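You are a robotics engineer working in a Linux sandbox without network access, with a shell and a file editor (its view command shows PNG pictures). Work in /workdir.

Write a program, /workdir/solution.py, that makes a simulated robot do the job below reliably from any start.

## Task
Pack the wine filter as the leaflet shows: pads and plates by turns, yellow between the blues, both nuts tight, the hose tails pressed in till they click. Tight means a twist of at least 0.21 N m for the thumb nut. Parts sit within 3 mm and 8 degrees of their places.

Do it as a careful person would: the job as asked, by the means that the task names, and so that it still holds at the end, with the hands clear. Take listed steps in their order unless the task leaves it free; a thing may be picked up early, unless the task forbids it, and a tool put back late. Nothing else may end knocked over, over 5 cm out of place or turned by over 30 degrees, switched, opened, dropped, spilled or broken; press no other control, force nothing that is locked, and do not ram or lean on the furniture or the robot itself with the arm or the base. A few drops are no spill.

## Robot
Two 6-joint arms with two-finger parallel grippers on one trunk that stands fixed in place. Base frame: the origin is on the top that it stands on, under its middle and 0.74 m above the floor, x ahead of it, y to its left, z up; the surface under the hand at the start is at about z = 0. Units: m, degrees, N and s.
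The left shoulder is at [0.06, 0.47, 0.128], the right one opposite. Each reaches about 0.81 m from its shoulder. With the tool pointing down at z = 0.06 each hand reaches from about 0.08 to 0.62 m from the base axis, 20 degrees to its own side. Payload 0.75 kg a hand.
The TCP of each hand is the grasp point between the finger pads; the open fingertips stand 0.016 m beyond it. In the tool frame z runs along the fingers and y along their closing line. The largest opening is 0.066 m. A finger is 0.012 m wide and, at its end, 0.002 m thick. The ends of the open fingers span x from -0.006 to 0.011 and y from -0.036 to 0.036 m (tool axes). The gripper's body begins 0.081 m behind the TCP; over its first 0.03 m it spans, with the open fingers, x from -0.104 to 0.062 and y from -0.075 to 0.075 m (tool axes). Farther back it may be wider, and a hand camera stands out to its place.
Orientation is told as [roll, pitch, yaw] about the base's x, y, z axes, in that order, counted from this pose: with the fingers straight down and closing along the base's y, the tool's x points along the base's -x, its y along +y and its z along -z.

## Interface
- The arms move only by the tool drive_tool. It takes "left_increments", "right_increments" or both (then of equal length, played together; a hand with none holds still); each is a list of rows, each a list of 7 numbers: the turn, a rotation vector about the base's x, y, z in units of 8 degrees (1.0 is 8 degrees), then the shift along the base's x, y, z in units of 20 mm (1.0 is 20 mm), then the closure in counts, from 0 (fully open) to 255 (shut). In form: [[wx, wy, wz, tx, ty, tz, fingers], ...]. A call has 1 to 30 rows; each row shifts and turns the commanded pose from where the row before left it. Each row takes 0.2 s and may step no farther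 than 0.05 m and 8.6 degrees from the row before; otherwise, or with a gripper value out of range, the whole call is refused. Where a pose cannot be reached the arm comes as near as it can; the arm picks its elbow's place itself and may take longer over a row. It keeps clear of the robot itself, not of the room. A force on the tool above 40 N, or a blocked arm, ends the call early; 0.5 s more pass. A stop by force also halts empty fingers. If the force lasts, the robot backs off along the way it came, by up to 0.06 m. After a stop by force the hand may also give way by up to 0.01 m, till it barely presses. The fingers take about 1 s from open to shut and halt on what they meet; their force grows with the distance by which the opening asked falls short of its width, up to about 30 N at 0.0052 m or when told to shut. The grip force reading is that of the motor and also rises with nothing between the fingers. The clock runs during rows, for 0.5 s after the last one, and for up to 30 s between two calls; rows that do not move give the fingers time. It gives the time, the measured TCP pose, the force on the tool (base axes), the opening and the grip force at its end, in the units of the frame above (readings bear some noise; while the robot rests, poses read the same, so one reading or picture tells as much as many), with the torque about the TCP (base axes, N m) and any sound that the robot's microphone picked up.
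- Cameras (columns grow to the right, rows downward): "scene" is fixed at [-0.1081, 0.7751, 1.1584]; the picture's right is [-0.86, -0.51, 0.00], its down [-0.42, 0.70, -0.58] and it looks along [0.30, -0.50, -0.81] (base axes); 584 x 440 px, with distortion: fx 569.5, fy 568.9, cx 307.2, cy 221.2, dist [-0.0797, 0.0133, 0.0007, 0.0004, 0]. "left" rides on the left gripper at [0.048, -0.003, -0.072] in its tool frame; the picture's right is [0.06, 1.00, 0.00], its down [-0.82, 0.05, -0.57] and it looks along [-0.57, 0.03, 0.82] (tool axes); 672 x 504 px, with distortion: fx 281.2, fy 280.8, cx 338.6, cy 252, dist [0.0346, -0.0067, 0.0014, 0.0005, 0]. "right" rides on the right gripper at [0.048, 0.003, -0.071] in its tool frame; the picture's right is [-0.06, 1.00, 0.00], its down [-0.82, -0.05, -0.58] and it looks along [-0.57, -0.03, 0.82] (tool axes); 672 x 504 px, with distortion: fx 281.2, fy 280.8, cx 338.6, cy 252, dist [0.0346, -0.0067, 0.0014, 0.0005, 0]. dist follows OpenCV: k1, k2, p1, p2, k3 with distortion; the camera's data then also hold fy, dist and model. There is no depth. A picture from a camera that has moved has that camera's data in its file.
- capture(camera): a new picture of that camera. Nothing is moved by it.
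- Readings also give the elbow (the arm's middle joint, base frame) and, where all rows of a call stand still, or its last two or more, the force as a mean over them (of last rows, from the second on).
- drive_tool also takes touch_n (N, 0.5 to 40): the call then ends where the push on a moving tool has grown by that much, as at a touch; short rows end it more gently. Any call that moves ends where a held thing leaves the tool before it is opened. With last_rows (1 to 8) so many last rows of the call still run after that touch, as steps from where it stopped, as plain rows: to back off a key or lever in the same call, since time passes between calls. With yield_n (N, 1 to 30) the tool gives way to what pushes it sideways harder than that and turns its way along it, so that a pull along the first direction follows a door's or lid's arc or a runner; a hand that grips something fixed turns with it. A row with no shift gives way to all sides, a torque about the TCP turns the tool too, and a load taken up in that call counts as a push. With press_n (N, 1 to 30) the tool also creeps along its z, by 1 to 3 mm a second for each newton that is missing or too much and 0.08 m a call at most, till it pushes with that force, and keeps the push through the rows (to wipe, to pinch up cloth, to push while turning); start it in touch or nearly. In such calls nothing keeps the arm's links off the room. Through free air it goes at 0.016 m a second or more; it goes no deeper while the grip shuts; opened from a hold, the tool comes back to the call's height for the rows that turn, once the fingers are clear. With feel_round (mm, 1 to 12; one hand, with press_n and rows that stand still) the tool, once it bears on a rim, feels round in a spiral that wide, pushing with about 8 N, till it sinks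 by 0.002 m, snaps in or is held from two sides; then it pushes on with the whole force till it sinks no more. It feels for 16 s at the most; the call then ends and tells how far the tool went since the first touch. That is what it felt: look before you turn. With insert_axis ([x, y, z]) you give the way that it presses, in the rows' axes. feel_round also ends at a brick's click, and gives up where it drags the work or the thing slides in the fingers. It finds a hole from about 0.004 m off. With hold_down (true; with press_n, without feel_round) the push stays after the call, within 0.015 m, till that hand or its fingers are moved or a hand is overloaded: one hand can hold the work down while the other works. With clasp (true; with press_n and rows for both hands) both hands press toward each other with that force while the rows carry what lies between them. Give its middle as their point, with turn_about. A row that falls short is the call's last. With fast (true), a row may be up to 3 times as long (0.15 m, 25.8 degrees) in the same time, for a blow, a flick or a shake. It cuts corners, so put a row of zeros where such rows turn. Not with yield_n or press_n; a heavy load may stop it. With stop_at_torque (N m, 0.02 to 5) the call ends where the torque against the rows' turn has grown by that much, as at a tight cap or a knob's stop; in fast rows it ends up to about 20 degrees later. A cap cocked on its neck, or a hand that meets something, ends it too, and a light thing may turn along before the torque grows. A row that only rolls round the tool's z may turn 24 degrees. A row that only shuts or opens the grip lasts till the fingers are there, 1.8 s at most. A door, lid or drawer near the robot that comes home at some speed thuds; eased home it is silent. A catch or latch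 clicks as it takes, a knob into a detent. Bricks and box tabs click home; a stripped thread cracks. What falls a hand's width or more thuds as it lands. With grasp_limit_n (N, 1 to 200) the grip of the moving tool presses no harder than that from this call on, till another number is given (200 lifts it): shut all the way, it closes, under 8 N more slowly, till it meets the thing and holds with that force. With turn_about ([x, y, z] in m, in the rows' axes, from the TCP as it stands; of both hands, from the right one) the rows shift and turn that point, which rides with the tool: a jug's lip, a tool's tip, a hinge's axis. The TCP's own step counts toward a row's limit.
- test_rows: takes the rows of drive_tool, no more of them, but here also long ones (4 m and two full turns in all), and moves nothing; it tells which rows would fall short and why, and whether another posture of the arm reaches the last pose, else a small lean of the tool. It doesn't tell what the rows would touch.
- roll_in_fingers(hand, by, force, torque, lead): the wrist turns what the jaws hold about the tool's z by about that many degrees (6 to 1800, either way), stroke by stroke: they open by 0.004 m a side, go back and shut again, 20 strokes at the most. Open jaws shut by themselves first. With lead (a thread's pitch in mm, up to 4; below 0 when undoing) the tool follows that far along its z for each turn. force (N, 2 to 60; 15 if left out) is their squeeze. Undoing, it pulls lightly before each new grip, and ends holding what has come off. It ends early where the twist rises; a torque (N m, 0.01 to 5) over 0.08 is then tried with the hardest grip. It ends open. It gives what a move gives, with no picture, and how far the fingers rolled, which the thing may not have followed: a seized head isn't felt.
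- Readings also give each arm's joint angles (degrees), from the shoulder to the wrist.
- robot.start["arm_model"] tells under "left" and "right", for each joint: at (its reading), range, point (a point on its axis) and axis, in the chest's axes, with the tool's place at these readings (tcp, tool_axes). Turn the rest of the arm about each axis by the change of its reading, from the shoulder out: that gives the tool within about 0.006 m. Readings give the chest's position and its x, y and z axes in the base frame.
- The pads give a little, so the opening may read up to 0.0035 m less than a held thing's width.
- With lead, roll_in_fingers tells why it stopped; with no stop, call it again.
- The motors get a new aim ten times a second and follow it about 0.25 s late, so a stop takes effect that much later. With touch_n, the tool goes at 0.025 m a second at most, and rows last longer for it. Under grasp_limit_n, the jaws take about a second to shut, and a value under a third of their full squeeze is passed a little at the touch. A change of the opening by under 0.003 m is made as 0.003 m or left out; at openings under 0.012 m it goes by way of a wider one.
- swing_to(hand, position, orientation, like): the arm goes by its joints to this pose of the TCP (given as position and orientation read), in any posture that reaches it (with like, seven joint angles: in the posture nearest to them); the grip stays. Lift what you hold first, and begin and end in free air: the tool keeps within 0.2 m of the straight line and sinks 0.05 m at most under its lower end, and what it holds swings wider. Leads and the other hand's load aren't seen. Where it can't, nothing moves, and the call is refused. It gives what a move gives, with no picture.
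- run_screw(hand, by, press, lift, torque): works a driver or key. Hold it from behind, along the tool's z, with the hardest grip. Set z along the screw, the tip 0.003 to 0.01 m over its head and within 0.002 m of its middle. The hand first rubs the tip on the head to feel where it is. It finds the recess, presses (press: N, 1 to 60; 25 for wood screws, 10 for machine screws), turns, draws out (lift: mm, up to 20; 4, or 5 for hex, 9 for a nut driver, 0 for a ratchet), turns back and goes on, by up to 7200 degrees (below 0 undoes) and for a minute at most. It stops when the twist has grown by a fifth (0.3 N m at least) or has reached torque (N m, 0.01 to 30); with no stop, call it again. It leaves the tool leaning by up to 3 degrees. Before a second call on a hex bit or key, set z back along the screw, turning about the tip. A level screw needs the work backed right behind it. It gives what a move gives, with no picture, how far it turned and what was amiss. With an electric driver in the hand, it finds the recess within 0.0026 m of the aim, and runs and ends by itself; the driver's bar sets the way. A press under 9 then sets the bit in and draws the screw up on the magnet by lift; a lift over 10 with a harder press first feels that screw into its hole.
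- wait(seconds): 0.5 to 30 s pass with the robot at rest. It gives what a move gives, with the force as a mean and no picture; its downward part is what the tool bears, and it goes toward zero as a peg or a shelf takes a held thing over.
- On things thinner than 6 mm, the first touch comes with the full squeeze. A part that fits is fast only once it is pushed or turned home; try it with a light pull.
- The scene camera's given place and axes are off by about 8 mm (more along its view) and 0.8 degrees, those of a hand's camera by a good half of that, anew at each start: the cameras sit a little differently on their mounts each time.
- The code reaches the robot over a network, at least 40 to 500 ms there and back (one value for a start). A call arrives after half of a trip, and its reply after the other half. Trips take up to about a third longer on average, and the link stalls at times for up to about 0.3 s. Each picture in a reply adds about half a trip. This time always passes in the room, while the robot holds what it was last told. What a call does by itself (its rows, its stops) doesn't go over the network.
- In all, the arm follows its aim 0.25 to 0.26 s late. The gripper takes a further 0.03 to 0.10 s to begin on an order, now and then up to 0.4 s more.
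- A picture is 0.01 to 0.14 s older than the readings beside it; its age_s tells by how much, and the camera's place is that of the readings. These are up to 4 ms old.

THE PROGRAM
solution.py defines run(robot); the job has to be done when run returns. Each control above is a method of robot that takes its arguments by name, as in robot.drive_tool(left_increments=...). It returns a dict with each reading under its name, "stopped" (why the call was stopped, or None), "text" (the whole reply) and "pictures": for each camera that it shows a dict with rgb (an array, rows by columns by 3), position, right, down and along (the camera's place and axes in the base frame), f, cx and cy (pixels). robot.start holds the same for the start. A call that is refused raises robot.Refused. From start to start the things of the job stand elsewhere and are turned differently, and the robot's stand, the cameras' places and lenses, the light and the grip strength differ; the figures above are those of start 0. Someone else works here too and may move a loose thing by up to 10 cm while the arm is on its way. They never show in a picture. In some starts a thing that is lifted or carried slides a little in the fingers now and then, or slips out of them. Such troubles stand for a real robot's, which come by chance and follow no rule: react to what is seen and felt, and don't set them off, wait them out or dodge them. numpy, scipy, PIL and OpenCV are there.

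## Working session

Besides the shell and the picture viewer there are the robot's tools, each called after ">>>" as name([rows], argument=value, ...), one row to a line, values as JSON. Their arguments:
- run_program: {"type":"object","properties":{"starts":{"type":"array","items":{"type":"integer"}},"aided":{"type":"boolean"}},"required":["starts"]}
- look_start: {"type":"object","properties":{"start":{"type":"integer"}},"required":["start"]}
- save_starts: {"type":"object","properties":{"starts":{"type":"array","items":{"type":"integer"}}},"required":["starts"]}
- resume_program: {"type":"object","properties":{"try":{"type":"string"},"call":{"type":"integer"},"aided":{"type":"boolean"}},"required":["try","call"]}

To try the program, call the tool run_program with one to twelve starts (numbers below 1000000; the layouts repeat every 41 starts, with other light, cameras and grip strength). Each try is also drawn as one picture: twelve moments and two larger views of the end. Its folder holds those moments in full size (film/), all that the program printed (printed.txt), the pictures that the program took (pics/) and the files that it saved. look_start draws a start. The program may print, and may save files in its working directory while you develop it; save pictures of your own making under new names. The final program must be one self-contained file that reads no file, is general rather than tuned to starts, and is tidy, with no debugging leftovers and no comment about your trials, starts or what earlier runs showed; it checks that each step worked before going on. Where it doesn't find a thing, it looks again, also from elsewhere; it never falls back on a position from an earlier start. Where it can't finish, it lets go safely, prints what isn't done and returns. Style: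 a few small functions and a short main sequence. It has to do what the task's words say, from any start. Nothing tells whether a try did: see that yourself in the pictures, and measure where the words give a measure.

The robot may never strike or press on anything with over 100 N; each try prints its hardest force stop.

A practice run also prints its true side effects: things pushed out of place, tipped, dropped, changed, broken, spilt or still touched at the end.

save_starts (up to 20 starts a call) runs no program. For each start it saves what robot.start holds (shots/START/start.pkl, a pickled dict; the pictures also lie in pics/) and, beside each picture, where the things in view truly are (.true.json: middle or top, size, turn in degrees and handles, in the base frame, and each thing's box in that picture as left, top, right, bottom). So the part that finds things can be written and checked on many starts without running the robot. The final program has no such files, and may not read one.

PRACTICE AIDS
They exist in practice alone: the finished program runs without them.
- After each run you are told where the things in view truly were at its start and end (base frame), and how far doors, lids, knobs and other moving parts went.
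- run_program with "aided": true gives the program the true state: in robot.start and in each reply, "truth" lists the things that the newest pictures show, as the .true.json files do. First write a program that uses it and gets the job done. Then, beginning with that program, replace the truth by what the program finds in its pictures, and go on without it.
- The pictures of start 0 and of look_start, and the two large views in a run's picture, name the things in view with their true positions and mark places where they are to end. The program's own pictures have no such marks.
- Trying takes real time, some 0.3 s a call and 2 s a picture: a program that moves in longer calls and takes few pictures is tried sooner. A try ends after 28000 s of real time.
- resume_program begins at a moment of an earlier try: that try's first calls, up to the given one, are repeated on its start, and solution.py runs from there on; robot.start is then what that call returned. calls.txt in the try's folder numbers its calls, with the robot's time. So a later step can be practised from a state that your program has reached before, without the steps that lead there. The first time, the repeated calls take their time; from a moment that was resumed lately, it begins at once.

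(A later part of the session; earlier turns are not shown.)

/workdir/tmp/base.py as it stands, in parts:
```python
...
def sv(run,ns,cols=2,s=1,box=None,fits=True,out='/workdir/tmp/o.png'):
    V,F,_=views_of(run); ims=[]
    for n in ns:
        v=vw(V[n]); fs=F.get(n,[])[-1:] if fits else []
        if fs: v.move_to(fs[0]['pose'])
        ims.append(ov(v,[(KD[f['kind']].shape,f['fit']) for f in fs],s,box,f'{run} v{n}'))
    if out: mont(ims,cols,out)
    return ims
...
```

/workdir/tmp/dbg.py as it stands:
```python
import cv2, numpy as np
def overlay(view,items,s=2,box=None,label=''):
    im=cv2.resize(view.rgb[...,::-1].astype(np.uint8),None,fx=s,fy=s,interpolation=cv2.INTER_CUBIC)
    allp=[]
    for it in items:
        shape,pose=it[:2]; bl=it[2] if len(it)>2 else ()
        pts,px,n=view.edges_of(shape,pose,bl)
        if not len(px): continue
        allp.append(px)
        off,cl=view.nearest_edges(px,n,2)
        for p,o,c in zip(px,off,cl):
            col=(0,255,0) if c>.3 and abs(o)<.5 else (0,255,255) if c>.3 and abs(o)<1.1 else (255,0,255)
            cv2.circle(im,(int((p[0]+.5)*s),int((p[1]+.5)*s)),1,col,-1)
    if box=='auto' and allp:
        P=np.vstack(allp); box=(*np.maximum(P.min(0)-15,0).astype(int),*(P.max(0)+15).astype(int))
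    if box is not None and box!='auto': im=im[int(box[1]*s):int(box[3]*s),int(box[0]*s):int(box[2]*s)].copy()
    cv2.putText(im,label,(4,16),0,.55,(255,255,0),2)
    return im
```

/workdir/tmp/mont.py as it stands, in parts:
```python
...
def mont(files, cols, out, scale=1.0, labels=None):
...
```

>>> run_program(starts=[14,42,43,44,45,48])

```text
start 14: the program ran to its end; ended at 1048 s after 455 calls; force stops 6, the hardest at 65 N; side effects: none; picture: runs/031_start14/film.png
truly, at the start (base frame, m): filter pad middle [0.275, 0.301, 0.018], turned -75.0 degrees; blue filter plate middle [0.121, -0.246, 0.02], turned -93.0 degrees; filter pad middle [0.359, 0.324, 0.018], turned -75.0 degrees; yellow filter plate middle [0.294, -0.256, 0.02], turned -93.0 degrees; filter pad middle [0.443, 0.347, 0.018], turned -75.0 degrees; blue filter plate middle [0.208, -0.251, 0.02], turned -93.0 degrees; filter pad middle [0.527, 0.37, 0.018], turned -75.0 degrees; pressure plate middle [0.381, -0.261, 0.028], turned -93.0 degrees; thick washer middle [0.244, 0.098, 0.018], turned -100.0 degrees; thick washer middle [0.219, -0.052, 0.018], turned -100.0 degrees; thumb nut middle [0.276, 0.165, 0.016], turned -123.0 degrees; hose tail middle [0.235, 0.047, 0.033], turned -100.0 degrees; thumb nut middle [0.209, -0.109, 0.016], turned -100.0 degrees; hose tail middle [0.227, -0.001, 0.033], turned -100.0 degrees; fittings block middle [0.231, 0.023, 0.01], turned -100.0 degrees; leaflet middle [0.596, -0.095, 0.133], turned -103.0 degrees
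truly, at the end (base frame, m): filter pad middle [0.324, 0.017, 0.032], turned -89.0 degrees; blue filter plate middle [0.324, 0.017, 0.038], turned -89.0 degrees; filter pad middle [0.323, 0.017, 0.044], turned -89.0 degrees; yellow filter plate middle [0.324, 0.017, 0.05], turned -89.0 degrees; filter pad middle [0.324, 0.016, 0.056], turned -89.0 degrees; blue filter plate middle [0.324, 0.016, 0.062], turned -89.0 degrees; filter pad middle [0.325, 0.017, 0.068], turned -90.0 degrees; pressure plate middle [0.325, 0.016, 0.082], turned -89.0 degrees; thick washer middle [0.244, 0.098, 0.018], turned -100.0 degrees; thick washer middle [0.219, -0.052, 0.018], turned -100.0 degrees; thumb nut middle [0.276, 0.165, 0.016], turned -123.0 degrees; hose tail middle [0.235, 0.047, 0.033], turned -100.0 degrees; thumb nut middle [0.209, -0.109, 0.016], turned -100.0 degrees; hose tail middle [0.227, -0.001, 0.033], turned -100.0 degrees; plate rest middle [0.25, -0.253, 0.008], turned -93.0 degrees; pad rest middle [0.401, 0.336, 0.008], turned -75.0 degrees
[47] filter pad: TEST DROP
[141] yellow filter plate: TEST DROP
[249] filter pad: TEST DROP
[302] pressure plate: TEST DROP
[346] thick washer: it had to be drawn nearer
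[364] thick washer: it is not where it was seen
[381] thick washer: stopped in row 26 (right hand): the force on the tool passed its limit at 65 N (the readings are from after the stop); the commanded pose is now the measured one
[395] thick washer: stopped in row 25 (right hand): the force on the tool passed its limit at 46 N (the readings are from after the stop); the commanded pose is now the measured one
[409] thick washer: stopped in row 27 (right hand): the force on the tool passed its limit at 44 N (the readings are from after the stop); the commanded pose is now the measured one
[423] thick washer: stopped in row 28 (right hand): the force on the tool passed its limit at 40 N (the readings are from after the stop); the commanded pose is now the measured one
[433] thick washer: stopped in row 29 (right hand): the force on the tool passed its limit at 40 N (the readings are from after the stop); the commanded pose is now the measured one
[449] thick washer: stopped in row 28 (right hand): the force on the tool passed its limit at 40 N (the readings are from after the stop); the commanded pose is now the measured one
[451] Stopped: the thick washer could not be put on. Not done: put_on thick washer; put_on thick washer; put_on thumb nut; run_down thumb nut; put_on thumb nut; run_down thumb nut; tighten thumb nut; tighten thumb nut; put_on hose tail; press_home hose tail; put_on hose tail; press_home hose tail

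start 42: the program ran to its end; ended at 2135 s after 938 calls; force stops 0; side effects: none; picture: runs/031_start42/film.png
truly, at the start (base frame, m): filter pad middle [0.271, 0.466, 0.018], turned -123.0 degrees; blue filter plate middle [0.11, -0.205, 0.02], turned -84.0 degrees; filter pad middle [0.344, 0.419, 0.018], turned -123.0 degrees; yellow filter plate middle [0.283, -0.188, 0.02], turned -84.0 degrees; filter pad middle [0.417, 0.372, 0.018], turned -123.0 degrees; blue filter plate middle [0.197, -0.196, 0.02], turned -84.0 degrees; filter pad middle [0.49, 0.324, 0.018], turned -123.0 degrees; pressure plate middle [0.37, -0.179, 0.028], turned -84.0 degrees; thick washer middle [0.236, 0.159, 0.018], turned -114.0 degrees; thick washer middle [0.175, 0.02, 0.018], turned -114.0 degrees; thumb nut middle [0.259, 0.212, 0.016], turned -114.0 degrees; hose tail middle [0.215, 0.111, 0.033], turned -114.0 degrees; thumb nut middle [0.151, -0.033, 0.016], turned -114.0 degrees; hose tail middle [0.196, 0.067, 0.033], turned -114.0 degrees; pad rest middle [0.38, 0.395, 0.008], turned -123.0 degrees; plate rest middle [0.24, -0.192, 0.008], turned -84.0 degrees
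truly, at the end (base frame, m): filter pad middle [0.34, 0.095, 0.032], turned -100.0 degrees; blue filter plate middle [0.341, 0.096, 0.062], turned 80.0 degrees; filter pad middle [0.34, 0.096, 0.044], turned -100.0 degrees; yellow filter plate middle [0.341, 0.096, 0.05], turned -100.0 degrees; filter pad middle [0.34, 0.096, 0.056], turned -100.0 degrees; blue filter plate middle [0.341, 0.095, 0.038], turned -100.0 degrees; filter pad middle [0.341, 0.095, 0.068], turned -100.0 degrees; pressure plate middle [0.34, 0.094, 0.082], turned -100.0 degrees; thick washer middle [0.352, 0.166, 0.084], turned -105.0 degrees; thick washer middle [0.329, 0.025, 0.084], turned -107.0 degrees; thumb nut middle [0.353, 0.166, 0.094], turned -75.0 degrees; hose tail middle [0.344, 0.118, 0.107], turned -103.0 degrees; thumb nut middle [0.328, 0.024, 0.094], turned -73.0 degrees; hose tail middle [0.235, 0.054, 0.009], turned -150.0 degrees; pad rest middle [0.38, 0.395, 0.008], turned -123.0 degrees; plate rest middle [0.24, -0.192, 0.008], turned -84.0 degrees
[45] filter pad: TEST DROP
[146] yellow filter plate: TEST DROP
[245] filter pad: TEST DROP
[289] pressure plate: TEST DROP
[342] thick washer: TEST DROP
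[385] thick washer: TEST DROP
[422] thumb nut: TEST DROP
[530] thumb nut: TEST DROP
[639] thumb nut: tight at 0.36 N m
[655] thumb nut: tight at 0.34 N m
[671] hose tail: TEST DROP
[726] hose tail: TEST DROP
[732] hose tail: no hand can get at it
[746] hose tail: no hand can get at it
[778] hose tail: no hand can get at it
[830] hose tail: no hand can get at it
[856] hose tail: no hand can get at it
[880] hose tail: no hand can get at it
[932] hose tail: no hand can get at it
[934] Stopped: the hose tail could not be put on. Not done: put_on hose tail; press_home hose tail

start 43: the program ran to its end; ended at 952 s after 419 calls; force stops 7, the hardest at 101 N; side effects: none; picture: runs/031_start43/film.png
truly, at the start (base frame, m): filter pad middle [0.193, 0.326, 0.018], turned -91.0 degrees; blue filter plate middle [0.135, -0.261, 0.02], turned -89.0 degrees; filter pad middle [0.28, 0.324, 0.018], turned -91.0 degrees; yellow filter plate middle [0.309, -0.257, 0.02], turned -89.0 degrees; filter pad middle [0.367, 0.322, 0.018], turned -91.0 degrees; blue filter plate middle [0.222, -0.259, 0.02], turned -89.0 degrees; filter pad middle [0.454, 0.32, 0.018], turned -91.0 degrees; pressure plate middle [0.396, -0.255, 0.028], turned -89.0 degrees; thick washer middle [0.133, 0.099, 0.018], turned -93.0 degrees; thick washer middle [0.125, -0.053, 0.018], turned -93.0 degrees; thumb nut middle [0.136, 0.157, 0.016], turned -93.0 degrees; hose tail middle [0.13, 0.047, 0.033], turned -93.0 degrees; thumb nut middle [0.122, -0.111, 0.016], turned -93.0 degrees; hose tail middle [0.128, -0.001, 0.033], turned -93.0 degrees; fittings block middle [0.129, 0.023, 0.01], turned -93.0 degrees; pad rest middle [0.323, 0.323, 0.008], turned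 -91.0 degrees
truly, at the end (base frame, m): filter pad middle [0.26, 0.044, 0.032], turned -96.0 degrees; blue filter plate middle [0.26, 0.045, 0.038], turned -96.0 degrees; filter pad middle [0.259, 0.045, 0.044], turned -96.0 degrees; yellow filter plate middle [0.26, 0.043, 0.05], turned -96.0 degrees; filter pad middle [0.26, 0.044, 0.056], turned -96.0 degrees; blue filter plate middle [0.26, 0.045, 0.062], turned -96.0 degrees; filter pad middle [0.26, 0.044, 0.068], turned -96.0 degrees; pressure plate middle [0.259, 0.044, 0.082], turned -97.0 degrees; thick washer middle [0.133, 0.099, 0.018], turned -93.0 degrees; thick washer middle [0.125, -0.053, 0.018], turned -93.0 degrees; thumb nut middle [0.136, 0.157, 0.016], turned -93.0 degrees; hose tail middle [0.13, 0.047, 0.033], turned -93.0 degrees; thumb nut middle [0.122, -0.111, 0.016], turned -93.0 degrees; hose tail middle [0.128, -0.001, 0.033], turned -93.0 degrees; pad rest middle [0.323, 0.323, 0.008], turned -91.0 degrees; plate rest middle [0.266, -0.258, 0.008], turned -89.0 degrees
[47] filter pad: TEST DROP
[144] yellow filter plate: TEST DROP
[246] filter pad: TEST DROP
[294] pressure plate: TEST DROP
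[335] thick washer: stopped in row 2 (right hand): the arm was blocked (hand on something outside); the commanded pose is now the measured one
[347] thick washer: stopped in row 27 (right hand): the force on the tool passed its limit at 54 N (the readings are from after the stop); the commanded pose is now the measured one
[355] thick washer: stopped in row 29 (right hand): the force on the tool passed its limit at 40 N (the readings are from after the stop); the commanded pose is now the measured one
[363] thick washer: stopped in row 30 (right hand): the force on the tool passed its limit at 46 N (the readings are from after the stop); the commanded pose is now the measured one
[371] thick washer: stopped in row 27 (right hand): the force on the tool passed its limit at 40 N (the readings are from after the stop); the commanded pose is now the measured one
[385] thick washer: stopped in row 30 (right hand): the force on the tool passed its limit at 44 N (the readings are from after the stop); the commanded pose is now the measured one
[401] thick washer: stopped in row 5 (right hand): the force on the tool passed its limit at 101 N (the readings are from after the stop); the commanded pose is now the measured one
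[413] thick washer: stopped in row 4 (right hand): the force on the tool passed its limit at 100 N (the readings are from after the stop); the commanded pose is now the measured one
[415] Stopped: the thick washer could not be put on. Not done: put_on thick washer; put_on thick washer; put_on thumb nut; run_down thumb nut; put_on thumb nut; run_down thumb nut; tighten thumb nut; tighten thumb nut; put_on hose tail; press_home hose tail; put_on hose tail; press_home hose tail

start 44: the program ran to its end; ended at 844 s after 372 calls; force stops 3, the hardest at 49 N; side effects: none; picture: runs/031_start44/film.png
truly, at the start (base frame, m): filter pad middle [0.308, 0.265, 0.018], turned -81.0 degrees; blue filter plate middle [0.213, -0.333, 0.02], turned -78.0 degrees; filter pad middle [0.394, 0.279, 0.018], turned -81.0 degrees; yellow filter plate middle [0.383, -0.298, 0.02], turned -78.0 degrees; filter pad middle [0.48, 0.293, 0.018], turned -81.0 degrees; blue filter plate middle [0.298, -0.315, 0.02], turned -78.0 degrees; filter pad middle [0.565, 0.307, 0.018], turned -81.0 degrees; pressure plate middle [0.469, -0.28, 0.028], turned -78.0 degrees; thick washer middle [0.261, 0.058, 0.018], turned -103.0 degrees; thick washer middle [0.227, -0.091, 0.018], turned -103.0 degrees; thumb nut middle [0.261, 0.128, 0.016], turned 92.0 degrees; hose tail middle [0.249, 0.007, 0.033], turned -103.0 degrees; thumb nut middle [0.214, -0.147, 0.016], turned -103.0 degrees; hose tail middle [0.239, -0.04, 0.033], turned -103.0 degrees; fittings block middle [0.244, -0.017, 0.01], turned -103.0 degrees; pad rest middle [0.437, 0.286, 0.008], turned -81.0 degrees
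truly, at the end (base frame, m): filter pad middle [0.369, -0.032, 0.032], turned -94.0 degrees; blue filter plate middle [0.369, -0.032, 0.038], turned -94.0 degrees; filter pad middle [0.369, -0.032, 0.044], turned -94.0 degrees; yellow filter plate middle [0.369, -0.032, 0.05], turned -94.0 degrees; filter pad middle [0.37, -0.032, 0.056], turned -94.0 degrees; blue filter plate middle [0.37, -0.032, 0.062], turned -94.0 degrees; filter pad middle [0.368, -0.032, 0.068], turned -94.0 degrees; pressure plate middle [0.369, -0.032, 0.082], turned -94.0 degrees; thick washer middle [0.261, 0.058, 0.018], turned -103.0 degrees; thick washer middle [0.227, -0.091, 0.018], turned -103.0 degrees; thumb nut middle [0.261, 0.128, 0.016], turned 92.0 degrees; hose tail middle [0.249, 0.007, 0.033], turned -103.0 degrees; thumb nut middle [0.214, -0.147, 0.016], turned -103.0 degrees; hose tail middle [0.239, -0.04, 0.033], turned -103.0 degrees; plate rest middle [0.341, -0.307, 0.008], turned -78.0 degrees; pad rest middle [0.437, 0.286, 0.008], turned -81.0 degrees
[46] filter pad: TEST DROP
[146] yellow filter plate: TEST DROP
[264] filter pad: TEST DROP
[307] pressure plate: TEST DROP
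[342] thick washer: no hand can get at it
[350] thick washer: stopped in row 25 (right hand): the force on the tool passed its limit at 40 N (the readings are from after the stop); the commanded pose is now the measured one
[364] thick washer: stopped in row 7 (right hand): the force on the tool passed its limit at 49 N (the readings are from after the stop); the commanded pose is now the measured one
[367] Stopped: stopped in row 2 (right hand): the force on the tool passed its limit at 40 N (the readings are from after the stop); the commanded pose is now the measured one. Not done: put_on thick washer; put_on thick washer; put_on thumb nut; run_down thumb nut; put_on thumb nut; run_down thumb nut; tighten thumb nut; tighten thumb nut; put_on hose tail; press_home hose tail; put_on hose tail; press_home hose tail

start 45: the program ran to its end; ended at 1048 s after 491 calls; force stops 5, the hardest at 50 N; side effects: none; picture: runs/031_start45/film.png
truly, at the start (base frame, m): filter pad middle [0.283, 0.299, 0.018], turned -94.0 degrees; blue filter plate middle [0.151, -0.245, 0.02], turned -98.0 degrees; filter pad middle [0.37, 0.292, 0.018], turned -94.0 degrees; yellow filter plate middle [0.324, -0.268, 0.02], turned -98.0 degrees; filter pad middle [0.457, 0.286, 0.018], turned -94.0 degrees; blue filter plate middle [0.237, -0.257, 0.02], turned -98.0 degrees; filter pad middle [0.544, 0.279, 0.018], turned -94.0 degrees; pressure plate middle [0.415, -0.251, 0.028], turned -103.0 degrees; thick washer middle [0.192, 0.114, 0.018], turned -82.0 degrees; thick washer middle [0.213, -0.037, 0.018], turned -82.0 degrees; thumb nut middle [0.185, 0.171, 0.016], turned -82.0 degrees; hose tail middle [0.199, 0.062, 0.033], turned -82.0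 degrees; thumb nut middle [0.21, -0.111, 0.016], turned -72.0 degrees; hose tail middle [0.206, 0.015, 0.033], turned -82.0 degrees; pad rest middle [0.414, 0.289, 0.008], turned -94.0 degrees; fittings block middle [0.202, 0.039, 0.01], turned -82.0 degrees
truly, at the end (base frame, m): filter pad middle [0.343, 0.029, 0.032], turned -100.0 degrees; blue filter plate middle [0.343, 0.029, 0.038], turned -99.0 degrees; filter pad middle [0.343, 0.029, 0.044], turned -100.0 degrees; yellow filter plate middle [0.342, 0.029, 0.05], turned -100.0 degrees; filter pad middle [0.342, 0.029, 0.056], turned -100.0 degrees; blue filter plate middle [0.342, 0.03, 0.062], turned -100.0 degrees; filter pad middle [0.342, 0.03, 0.068], turned -100.0 degrees; pressure plate middle [0.342, 0.029, 0.082], turned -100.0 degrees; thick washer middle [0.355, 0.1, 0.084], turned 8.0 degrees; thick washer middle [0.215, -0.041, 0.01], turned 85.0 degrees; thumb nut middle [0.186, 0.19, 0.016], turned -82.0 degrees; hose tail middle [0.201, 0.081, 0.033], turned -82.0 degrees; thumb nut middle [0.215, -0.11, 0.008], turned -65.0 degrees; hose tail middle [0.208, 0.034, 0.033], turned -82.0 degrees; plate rest middle [0.28, -0.262, 0.008], turned -98.0 degrees; pad rest middle [0.414, 0.289, 0.008], turned -94.0 degrees
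[48] filter pad: TEST DROP
[149] yellow filter plate: TEST DROP
[244] filter pad: TEST DROP
[292] pressure plate: TEST DROP
[338] thick washer: TEST DROP
[353] thick washer: the hand did not get down to it
[397] thick washer: TEST DROP
[410] thick washer: stopped in row 2 (right hand): the force on the tool passed its limit at 46 N (the readings are from after the stop); the commanded pose is now the measured one
[423] thick washer: stopped in row 2 (right hand): the force on the tool passed its limit at 44 N (the readings are from after the stop); the commanded pose is now the measured one
[434] thick washer: stopped in row 2 (right hand): the force on the tool passed its limit at 40 N (the readings are from after the stop); the commanded pose is now the measured one
[447] thick washer: the hand did not get down to it
[460] thick washer: stopped in row 2 (right hand): the force on the tool passed its limit at 48 N (the readings are from after the stop); the commanded pose is now the measured one
[472] thick washer: the hand did not get down to it
[485] thick washer: the hand did not get down to it
[487] Stopped: the thick washer could not be put on. Not done: put_on thick washer; put_on thumb nut; run_down thumb nut; put_on thumb nut; run_down thumb nut; tighten thumb nut; tighten thumb nut; put_on hose tail; press_home hose tail; put_on hose tail; press_home hose tail

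start 48: the program ran to its end; ended at 1132 s after 633 calls; force stops 1, the hardest at 40 N; side effects: none; picture: runs/031_start48/film.png
truly, at the start (base frame, m): filter pad middle [0.271, 0.363, 0.018], turned -84.0 degrees; blue filter plate middle [0.123, -0.233, 0.02], turned -82.0 degrees; filter pad middle [0.358, 0.372, 0.018], turned -84.0 degrees; yellow filter plate middle [0.296, -0.209, 0.02], turned -82.0 degrees; filter pad middle [0.445, 0.38, 0.018], turned -84.0 degrees; blue filter plate middle [0.21, -0.221, 0.02], turned -82.0 degrees; filter pad middle [0.531, 0.389, 0.018], turned -84.0 degrees; pressure plate middle [0.382, -0.197, 0.028], turned -82.0 degrees; thick washer middle [0.266, 0.172, 0.018], turned -104.0 degrees; thick washer middle [0.23, 0.025, 0.018], turned -104.0 degrees; thumb nut middle [0.252, 0.223, 0.013], turned -127.0 degrees; hose tail middle [0.254, 0.122, 0.033], turned -104.0 degrees; thumb nut middle [0.201, -0.043, 0.016], turned -39.0 degrees; hose tail middle [0.242, 0.075, 0.033], turned -104.0 degrees; pad rest middle [0.401, 0.376, 0.008], turned -84.0 degrees; fittings block middle [0.248, 0.099, 0.01], turned -104.0 degrees
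truly, at the end (base frame, m): filter pad middle [0.345, 0.084, 0.032], turned -100.0 degrees; blue filter plate middle [0.344, 0.085, 0.038], turned 80.0 degrees; filter pad middle [0.345, 0.084, 0.044], turned -100.0 degrees; yellow filter plate middle [0.344, 0.084, 0.05], turned -100.0 degrees; filter pad middle [0.344, 0.083, 0.056], turned -100.0 degrees; blue filter plate middle [0.343, 0.085, 0.062], turned -100.0 degrees; filter pad middle [0.344, 0.083, 0.068], turned -100.0 degrees; pressure plate middle [0.344, 0.085, 0.082], turned -99.0 degrees; thick washer middle [0.356, 0.155, 0.084], turned -109.0 degrees; thick washer middle [0.332, 0.013, 0.084], turned -109.0 degrees; thumb nut middle [0.357, 0.155, 0.094], turned -74.0 degrees; hose tail middle [0.254, 0.122, 0.033], turned -104.0 degrees; thumb nut middle [0.331, 0.013, 0.094], turned -128.0 degrees; hose tail middle [0.243, 0.075, 0.033], turned -104.0 degrees; pad rest middle [0.401, 0.376, 0.008], turned -84.0 degrees; plate rest middle [0.253, -0.215, 0.008], turned -82.0 degrees
[47] filter pad: TEST DROP
[131] yellow filter plate: TEST DROP
[249] filter pad: TEST DROP
[299] pressure plate: TEST DROP
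[350] thick washer: TEST DROP
[387] thick washer: TEST DROP
[430] thumb nut: TEST DROP
[537] thumb nut: TEST DROP
[629] Stopped: stopped in row 2 (left hand): the force on the tool passed its limit at 40 N (the readings are from after the stop); the commanded pose is now the measured one. Not done: run_down thumb nut; tighten thumb nut; tighten thumb nut; put_on hose tail; press_home hose tail; put_on hose tail; press_home hose tail
```

```bash
cd /workdir && for r in 14 43 44; do echo == $r; sed -n '/STEP 8/,$p' runs/031_start$r/log.txt | cut -c1-135 | head -24; done
```

```text
== 14
 334    656 STEP 8 put_on thick washer 72 real 504
 334    656   v71 search washer (521.6 -105.4 13.0 h-23 t71.6) d [12.4 71.1 -21.9 | -8.4 8.6 2.0] s0.82 n72
 336    664   v77 search washer (520.7 -109.4 15.3 h-24 t70.4) d [-0.4 -1.1 -0.4 | -0.9 -4.0 2.3] s0.76 n73
 346    683 PRINT thick washer: it had to be drawn nearer
 350    692   v78 search washer (721.8 -159.5 9.3 h-30 t48.3) d [7.3 48.4 -30.7 | -4.2 0.5 -1.7] s0.79 n69
 356    716   v81 search washer (562.4 -109.3 13.7 h-17 t82.9) d [14.3 81.9 -12.4 | -7.6 6.7 2.7] s0.89 n90
 358    723   v81 search washer (593.7 -285.9 12.8 h92 t83.3) d [-64.5 65.1 75.2 | -0.3 6.1 1.8] s0.75 n71
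 360    730   v83 search washer (582.4 -292.1 9.8 h87 t86.3) d [-3.0 0.4 -5.0 | -11.2 -6.3 -3.1] s0.77 n68
 360    730   plan right lean -60 x -8 (582.4 -292.1 9.8 h87 t86.3) (332.0 94.4 97.4 h-0 t0.0)
 364    742   v84 pick washer (596.4 -304.3 10.5 h88 t89.5) d [-3.2 0.1 1.3 | 13.9 -12.1 0.7] s0.88 n77
 364    742 PRINT thick washer: it is not where it was seen
 369    754   v85 search washer (587.4 -126.3 13.7 h-12 t77.1) d [10.1 76.5 -8.9 | -10.6 5.7 2.7] s0.85 n86
 371    761   v85 search washer (769.8 -277.7 12.4 h-35 t18.4) d [3.8 18.3 -34.8 | -0.2 2.3 1.4] s0.73 n62
 373    769   v85 search washer (776.0 -317.5 12.5 h88 t91.5) d [-68.2 72.4 68.5 | 2.0 8.5 1.5] s0.81 n74
 377    784   v89 search washer (729.1 -298.4 13.3 h91 t85.9) d [-68.1 64.1 70.5 | 1.1 5.6 2.3] s0.84 n84
 379    792   v90 search washer (734.5 -302.9 14.5 h-1 t50.4) d [30.5 -25.3 -89.1 | 5.4 -4.6 1.2] s0.81 n75
 381    801   REPLY stopped in row 26 (right hand): the force on the tool passed its limit at 65 N (the readings are from after the sto
 381    801 PRINT thick washer: stopped in row 26 (right hand): the force on the tool passed its limit at 65 N (the readings are from a
 385    810   v91 search washer (781.3 -426.2 15.4 h-2 t44.5) d [3.3 44.3 -1.2 | 5.3 1.8 4.4] s0.80 n73
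 387    817   v91 search washer (782.8 -491.0 15.6 h-7 t40.5) d [10.3 39.2 -4.1 | 6.8 3.0 4.6] s0.74 n64
 391    832   v94 search washer (608.1 -126.7 13.3 h-8 t71.1) d [6.3 70.8 -5.7 | -9.9 7.3 2.3] s0.84 n58
 393    839   v95 search washer (610.2 -132.2 13.7 h-8 t67.3) d [-0.4 -3.7 -0.6 | 2.2 -5.5 0.5] s0.69 n43
 395    848   REPLY stopped in row 25 (right hand): the force on the tool passed its limit at 46 N (the readings are from after the sto
 395    848 PRINT thick washer: stopped in row 25 (right hand): the force on the tool passed its limit at 46 N (the readings are from a
== 43
 324    636 STEP 8 put_on thick washer 72 real 490
 324    636   v72 search washer (492.6 -11.2 14.2 h-16 t78.5) d [13.0 77.6 -11.4 | -7.4 4.8 3.2] s0.83 n70
 326    644   v78 search washer (494.8 -11.6 13.3 h-18 t75.0) d [-6.8 -1.6 -1.9 | 2.2 -0.4 -0.9] s0.74 n47
 335    662   REPLY stopped in row 2 (right hand): the arm was blocked (hand on something outside); the commanded pose is now the measu
 335    662 PRINT thick washer: stopped in row 2 (right hand): the arm was blocked (hand on something outside); the commanded pose is n
 340    679   v79 search washer (652.3 -116.0 16.8 h-34 t72.0) d [21.1 69.9 -29.7 | 4.3 -0.0 5.8] s0.76 n34
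 343    695   v79 search washer (634.2 -158.6 16.5 h-31 t41.6) d [6.5 41.7 -31.7 | 4.2 -2.6 5.5] s0.76 n68
 345    702   v81 search washer (641.9 -176.4 11.1 h96 t81.8) d [-19.7 46.1 119.6 | 7.7 -17.8 -5.4] s0.74 n71
 347    711   REPLY stopped in row 27 (right hand): the force on the tool passed its limit at 54 N (the readings are from after the sto
 347    711 PRINT thick washer: stopped in row 27 (right hand): the force on the tool passed its limit at 54 N (the readings are from a
 351    721   v82 search washer (597.4 -147.3 13.3 h95 t83.6) d [-67.4 63.4 77.4 | -0.6 8.7 2.3] s0.80 n78
 353    727   v83 search washer (596.3 -140.7 13.2 h97 t81.3) d [2.8 -5.1 2.1 | -1.1 6.6 -0.1] s0.72 n73
 355    736   REPLY stopped in row 29 (right hand): the force on the tool passed its limit at 40 N (the readings are from after the sto
 355    736 PRINT thick washer: stopped in row 29 (right hand): the force on the tool passed its limit at 40 N (the readings are from a
 359    746   v84 search washer (599.2 -146.2 13.5 h93 t84.4) d [-68.6 61.6 72.5 | -0.8 7.8 2.5] s0.82 n83
 361    752   v85 search washer (596.9 -137.7 13.2 h97 t81.5) d [3.0 -0.7 4.1 | -2.2 8.4 -0.2] s0.71 n72
 363    762   REPLY stopped in row 30 (right hand): the force on the tool passed its limit at 46 N (the readings are from after the sto
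 363    762 PRINT thick washer: stopped in row 30 (right hand): the force on the tool passed its limit at 46 N (the readings are from a
 367    771   v86 search washer (578.5 -97.9 13.0 h95 t82.7) d [-68.8 59.2 74.4 | -1.5 6.1 2.0] s0.91 n92
 369    778   v87 search washer (578.0 -85.2 15.0 h107 t77.7) d [3.1 10.4 11.3 | -0.5 12.6 2.0] s0.72 n67
 371    786   REPLY stopped in row 27 (right hand): the force on the tool passed its limit at 40 N (the readings are from after the sto
 371    786 PRINT thick washer: stopped in row 27 (right hand): the force on the tool passed its limit at 40 N (the readings are from a
 375    797   v88 search washer (600.8 -99.0 14.3 h91 t84.0) d [-66.7 62.6 71.1 | 0.8 7.0 3.3] s0.91 n92
 377    803   v88 search washer (535.1 77.6 12.2 h-18 t75.0) d [8.6 74.9 -17.3 | -8.9 3.6 1.2] s0.73 n65
== 44
 336    728 STEP 8 put_on thick washer 72 real 545
 336    728   v73 search washer (621.3 -71.1 10.8 h-12 t70.4) d [9.8 69.8 -9.0 | -10.7 2.9 -0.2] s0.81 n51
 338    736   v73 search washer (473.1 -308.1 10.7 h142 t45.1) d [-54.8 20.9 133.8 | 1.1 1.9 -0.3] s0.73 n62
 340    743   v73 search washer (750.8 -261.7 12.3 h91 t87.5) d [-67.2 68.3 72.5 | 0.8 2.3 1.3] s0.85 n80
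 342    750   v81 search washer (760.1 -262.4 17.1 h-3 t51.9) d [28.3 -28.1 -91.5 | 9.3 -0.7 4.8] s0.73 n68
 342    750 PRINT thick washer: no hand can get at it
 346    760   v82 search washer (658.9 -250.3 11.6 h101 t82.1) d [-70.2 59.3 81.9 | -5.1 5.7 0.6] s0.75 n65
 348    766   v83 search washer (649.7 -259.5 6.8 h93 t85.2) d [-3.2 0.2 -7.5 | -9.2 -9.2 -4.8] s0.70 n61
 350    776   REPLY stopped in row 25 (right hand): the force on the tool passed its limit at 40 N (the readings are from after the sto
 350    776 PRINT thick washer: stopped in row 25 (right hand): the force on the tool passed its limit at 40 N (the readings are from a
 354    785   v84 search washer (763.1 -247.7 14.0 h94 t85.9) d [-68.7 65.4 75.6 | 3.1 4.3 3.0] s0.84 n84
 356    792   v84 search washer (779.1 -484.4 17.2 h-3 t44.0) d [4.4 43.8 -1.6 | 7.1 -0.4 6.2] s0.86 n83
 359    804   v84 search washer (763.5 -532.3 9.7 h-24 t44.0) d [-3.0 44.4 -27.8 | -4.5 -0.3 -1.3] s0.74 n69
 361    812   v87 search washer (762.2 -534.7 11.8 h-2 t52.3) d [16.4 6.3 21.3 | -1.3 -2.5 2.1] s0.78 n71
 364    825   REPLY stopped in row 7 (right hand): the force on the tool passed its limit at 49 N (the readings are from after the stop
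 364    825 PRINT thick washer: stopped in row 7 (right hand): the force on the tool passed its limit at 49 N (the readings are from af
 367    831   REPLY stopped in row 2 (right hand): the force on the tool passed its limit at 40 N (the readings are from after the stop
 367    831 PRINT Stopped: stopped in row 2 (right hand): the force on the tool passed its limit at 40 N (the readings are from after t
```

```bash
cd /workdir && export OMP_NUM_THREADS=1; python3 - <<'E'
exec(open('tmp/base.py').read())
a=sv('031_start14',[71,77,81,90],out=None); b=sv('031_start44',[73,83],out=None); mont(a+b,2,'tmp/o.png')
E
sed -n '/STEP 8/,$p' runs/031_start45/log.txt | cut -c1-135 | head -70; tail -22 runs/031_start48/log.txt | cut -c1-150
```

```text
 320    698 STEP 8 put_on thick washer 72 real 522
 320    698   v74 search washer (552.9 -80.9 10.6 h-23 t70.7) d [12.0 70.2 -21.8 | -9.1 3.1 -0.4] s0.72 n66
 322    706   v74 search washer (732.9 -249.7 12.7 h-116 t72.1) d [71.9 43.2 -97.1 | 0.9 0.3 1.7] s0.72 n61
 327    728   v83 search washer (184.3 114.1 16.0 h0 t0.3) d [-0.0 -0.3 0.0 | 0.3 0.1 5.0] s0.85 n74
 327    728   plan left lean 0 x 2 (184.3 114.1 16.0 h0 t0.0) (346.9 99.5 97.4 h-0 t0.0)
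 330    734   v84 pick washer (184.8 112.8 15.9 h-0 t0.3) d [-0.3 -0.2 -0.0 | 0.5 -1.3 -0.1] s0.78 n65
 332    737   v85 pick washer (184.6 112.7 16.4 h-0 t0.1) d [-0.1 0.0 -0.0 | -0.3 -0.1 0.4] s0.87 n72
 335    742   shut 22.4 [-1.7  1.7  1.7]
 335    742   picked [0.1 -0.3 -0.2 | -0.7 -0.1 -1.5]
 338    748   shut 0.0 [-0.9  2.2 -3.6]
 338    748 PRINT thick washer: TEST DROP
 342    754   v86 search washer (185.3 119.5 11.4 h80 t36.2) d [-31.8 22.6 74.4 | 1.3 1.5 0.4] s0.91 n77
 344    759   v87 search washer (185.4 118.4 14.5 h81 t35.7) d [0.7 -2.2 1.2 | 0.2 -1.1 3.1] s0.92 n77
 344    759   plan left lean 12 x 5 (185.4 118.4 14.5 h-83 t35.7) (346.9 99.5 97.4 h-0 t0.0)
 347    768   v88 pick washer (185.3 118.3 16.0 h-83 t35.4) d [0.2 0.2 -0.1 | -0.1 -0.1 1.6] s0.84 n69
 349    771   v89 pick washer (185.3 117.9 15.5 h-83 t35.6) d [-0.1 -0.3 0.0 | 0.0 -0.3 -0.5] s0.88 n72
 353    777   UNSETTLED [-0.7 -0.5 0.4 | 1.4 -2.0 6.6] [-2.6 11.6 19.9]
 353    777 PRINT thick washer: the hand did not get down to it
 357    787   v90 search washer (185.3 119.3 11.6 h104 t35.3) d [-28.7 28.9 101.7 | 1.3 -0.7 0.6] s0.92 n78
 359    792   v91 search washer (185.5 118.0 14.2 h80 t33.5) d [3.8 -15.4 -23.4 | 0.2 -1.3 2.7] s0.88 n74
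 359    792   plan left lean 12 x 5 (185.5 118.0 14.2 h-83 t33.5) (346.9 99.5 97.4 h-0 t0.0)
 362    802   v92 pick washer (185.5 118.4 15.8 h-83 t32.4) d [1.2 -0.9 0.3 | -0.0 0.3 1.6] s0.86 n71
 364    804   v93 pick washer (185.3 117.9 15.3 h-83 t32.7) d [-0.3 0.2 -0.0 | -0.2 -0.4 -0.5] s0.89 n71
 366    808   UNSETTLED [-0.9 -0.3 -0.1 | 0.2 -1.0 5.6] [-1.4  9.5 24.6]
 367    810   shut 22.4 [-4.3  7.7 22.1]
 367    810   picked [-0.2 1.3 -0.7 | 5.7 6.1 4.0]
 370    817   v94 in_hand washer (6.2 -0.3 17.5 h-1 t169.3) d [-0.0 0.0 -0.0 | -1.9 -6.3 2.5] s0.77 n55
 370    817   v94 in_hand washer (6.4 -0.3 17.2 h-1 t171.7) d [-0.0 2.5 -0.0 | -1.8 -6.3 2.2] s0.80 n58
 376    830   wiggled [0.0 0.4 0.1 | -0.3 0.2 -0.9] [-1.5  1.8  1.2]
 377    830   v95 in_hand washer (6.4 -0.4 17.2 h-1 t169.3) d [-0.0 0.0 -0.0 | 0.2 -0.1 -0.3] s0.70 n50
 377    830   v95 in_hand washer (6.4 -0.4 17.2 h-1 t169.0) d [-0.0 -0.3 -0.0 | 0.2 -0.1 -0.3] s0.69 n49
 381    836   v96 sighted washer (346.6 99.3 82.4 h80 t0.1) d [0.0 -0.1 0.0 | -0.3 -0.2 0.4] s0.78 n64
 381    836 STEP 9 put_on thick washer -72 real 646
 381    836   v90 search washer (204.4 -39.7 12.0 h0 t0.4) d [-0.2 -0.3 0.0 | 2.4 0.3 1.0] s0.82 n69
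 381    836   plan right lean 0 x 2 (204.4 -39.7 12.0 h0 t0.0) (321.6 -42.3 97.4 h-0 t0.0)
 385    848   v97 pick washer (207.0 -41.8 13.8 h0 t0.6) d [0.0 -0.6 0.0 | 2.7 -2.0 1.8] s0.74 n62
 387    850   v98 pick washer (207.2 -41.7 15.1 h-0 t0.3) d [-0.2 -0.2 -0.0 | 0.1 0.1 1.3] s0.78 n64
 394    861   shut 22.4 [-3.1 -8.1  0.8]
 394    861   picked [-0.2 -0.2 -0.4 | -0.9 0.2 -0.9]
 397    866   shut 0.0 [ 0.1 -0.2 -5.4]
 397    866 PRINT thick washer: TEST DROP
 401    872   v99 search washer (206.8 -66.4 2.8 h-0 t0.7) d [-0.3 -0.6 -0.0 | 0.8 -0.4 -8.2] s0.97 n84
 401    872   plan right lean 0 x 2 (206.7 -66.4 2.8 h-0 t0.0) (321.6 -42.3 97.4 h-0 t0.0)
 404    879   v100 pick washer (207.7 -66.2 6.0 h-0 t0.1) d [-0.0 -0.1 -0.0 | 1.0 0.2 3.2] s0.78 n65
 406    881   v101 pick washer (208.1 -66.1 6.8 h-0 t0.1) d [-0.1 0.0 -0.0 | 0.4 0.1 0.8] s0.83 n69
 410    888   REPLY stopped in row 2 (right hand): the force on the tool passed its limit at 46 N (the readings are from after the stop
 410    888 PRINT thick washer: stopped in row 2 (right hand): the force on the tool passed its limit at 46 N (the readings are from af
 414    895   v102 search washer (207.4 -65.2 3.0 h-0 t0.5) d [-0.1 -0.5 -0.0 | 1.4 -1.2 -8.0] s0.96 n84
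 414    895   plan right lean 0 x 2 (207.4 -65.2 3.0 h15 t0.0) (321.6 -42.3 97.4 h-0 t0.0)
 417    901   v103 pick washer (207.9 -64.8 6.3 h15 t0.3) d [-0.2 -0.3 0.0 | 0.5 0.4 3.3] s0.77 n64
 419    903   v104 pick washer (208.3 -64.8 7.2 h15 t0.1) d [-0.1 0.1 -0.0 | 0.3 -0.0 0.9] s0.80 n67
 423    910   REPLY stopped in row 2 (right hand): the force on the tool passed its limit at 44 N (the readings are from after the stop
 423    910 PRINT thick washer: stopped in row 2 (right hand): the force on the tool passed its limit at 44 N (the readings are from af
 427    916   v105 search washer (207.6 -64.4 2.8 h-0 t0.6) d [-0.2 -0.5 -0.0 | 1.6 -0.4 -8.2] s0.95 n83
 427    916   plan right lean -12 x 0 (207.6 -64.4 2.8 h-0 t0.0) (321.6 -42.3 97.4 h-0 t0.0)
 430    922   v106 pick washer (208.7 -64.3 5.8 h0 t0.2) d [-0.1 0.2 0.0 | 1.1 0.1 3.0] s0.77 n64
 432    925   v107 pick washer (208.8 -64.4 6.8 h-0 t0.2) d [-0.1 -0.1 -0.0 | 0.1 -0.2 1.0] s0.80 n67
 434    929   REPLY stopped in row 2 (right hand): the force on the tool passed its limit at 40 N (the readings are from after the stop
 434    929 PRINT thick washer: stopped in row 2 (right hand): the force on the tool passed its limit at 40 N (the readings are from af
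 438    936   v108 search washer (208.5 -62.9 2.4 h-0 t0.6) d [-0.2 -0.5 -0.0 | 0.5 -0.9 -8.6] s0.95 n83
 438    936   plan left lean -12 x 0 (208.5 -62.9 2.4 h-0 t0.0) (321.6 -42.3 97.4 h-0 t0.0)
 442    949   v109 pick washer (208.0 -62.2 7.7 h-0 t0.0) d [-0.0 -0.0 -0.0 | -0.4 0.7 5.4] s0.77 n64
 444    951   v110 pick washer (208.0 -62.4 8.2 h-0 t0.1) d [-0.1 0.0 -0.0 | 0.0 -0.3 0.5] s0.80 n67
 447    956   UNSETTLED [-1.0 -0.4 -0.3 | 1.0 -3.4 8.0] [ 1.7 -6.3 13.4]
 447    956 PRINT thick washer: the hand did not get down to it
 452    972   v111 search washer (206.8 -52.9 2.6 h0 t0.8) d [0.2 -0.7 0.0 | 0.8 -0.9 -8.4] s0.93 n81
 452    972   plan right lean 0 x 2 (206.8 -52.9 2.6 h0 t0.0) (321.6 -42.3 97.4 h-0 t0.0)
 455    978   v112 pick washer (207.5 -53.2 6.2 h0 t0.2) d [-0.1 -0.2 0.0 | 0.8 -0.3 3.6] s0.79 n66
 457    980   v113 pick washer (207.6 -53.0 6.7 h-0 t0.1) d [0.1 -0.0 -0.0 | 0.1 0.2 0.4] s0.82 n67
 460    985   REPLY stopped in row 2 (right hand): the force on the tool passed its limit at 48 N (the readings are from after the stop
 567    999   plan left lean 0 x 0 (338.5 19.5 94.0 h-0 t0.0) (338.5 19.5 94.0 h-0 t0.0)
 570   1002   v120 grip_nut nut (338.0 19.8 93.7 h81 t0.0) d [-0.0 0.0 0.0 | -0.5 0.3 -0.3] s0.83 n80
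 576   1009   shut 28.8 [-2.6  4.4 -0.1]
 578   1017   roll 320 j6 -159 m 0.04 f [ 4.8 -8.8  7. ] w28.8 (339.2 18.5 112.8 h140 t179.1)
 581   1022   v121 grip_nut nut (338.2 19.6 93.2 h81 t0.0) d [-0.0 0.0 0.0 | -0.3 0.0 -0.5] s0.69 n68
 586   1028   shut 29.4 [  7.9 -15.3   2.3]
 588   1039   roll 320 j6 -160 m 0.06 f [  7.8 -12.6   5.2] w29.4 (338.7 18.7 108.9 h139 t179.0)
 591   1044   v122 grip_nut nut (338.1 19.3 92.3 h81 t0.0) d [-0.0 -0.0 -0.0 | -0.4 -0.3 -0.9] s0.73 n70
 594   1049   shut 28.5 [ 4.7 -7.4 10.1]
 596   1056   roll 320 j6 -160 m 0.06 f [ 4.6 -8.2  7.4] w28.5 (337.6 19.7 109.7 h139 t179.3)
 599   1061   v123 grip_nut nut (338.2 19.7 91.0 h81 t0.1) d [-0.0 -0.1 -0.0 | -0.4 0.1 -1.3] s0.71 n68
 604   1067   shut 29.4 [0.4 0.2 0.3]
 606   1077   roll 320 j6 -160 m 0.04 f [  6.6 -10.1   7. ] w29.4 (338.5 19.0 108.1 h139 t179.0)
 609   1082   v124 grip_nut nut (338.3 19.4 89.9 h81 t0.0) d [0.0 -0.0 -0.0 | -0.3 -0.1 -1.1] s0.73 n71
 615   1090   shut 28.8 [ 0.4 -2.1  0.1]
 617   1097   roll 320 j6 -160 m 0.02 f [ 6.2 -7.5  7.9] w28.8 (339.7 18.0 105.4 h139 t179.2)
 620   1102   v125 grip_nut nut (338.3 19.6 88.8 h81 t0.0) d [-0.0 0.0 -0.0 | -0.2 0.1 -1.1] s0.65 n64
 623   1107   shut 29.4 [ 3.7 -4.9  4.6]
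 625   1117   roll 320 j6 -161 m 0.04 f [  8.1 -12.6   5.7] w29.4 (338.7 18.8 104.5 h138 t179.1)
 628   1122   v126 grip_nut nut (338.0 20.0 87.3 h81 t0.0) d [-0.0 0.0 -0.0 | -0.5 0.5 -1.5] s0.66 n53
 629   1123   REPLY stopped in row 2 (left hand): the force on the tool passed its limit at 40 N (the readings are from after the stop); the commanded
 629   1123 PRINT Stopped: stopped in row 2 (left hand): the force on the tool passed its limit at 40 N (the readings are from after the stop); the co
```

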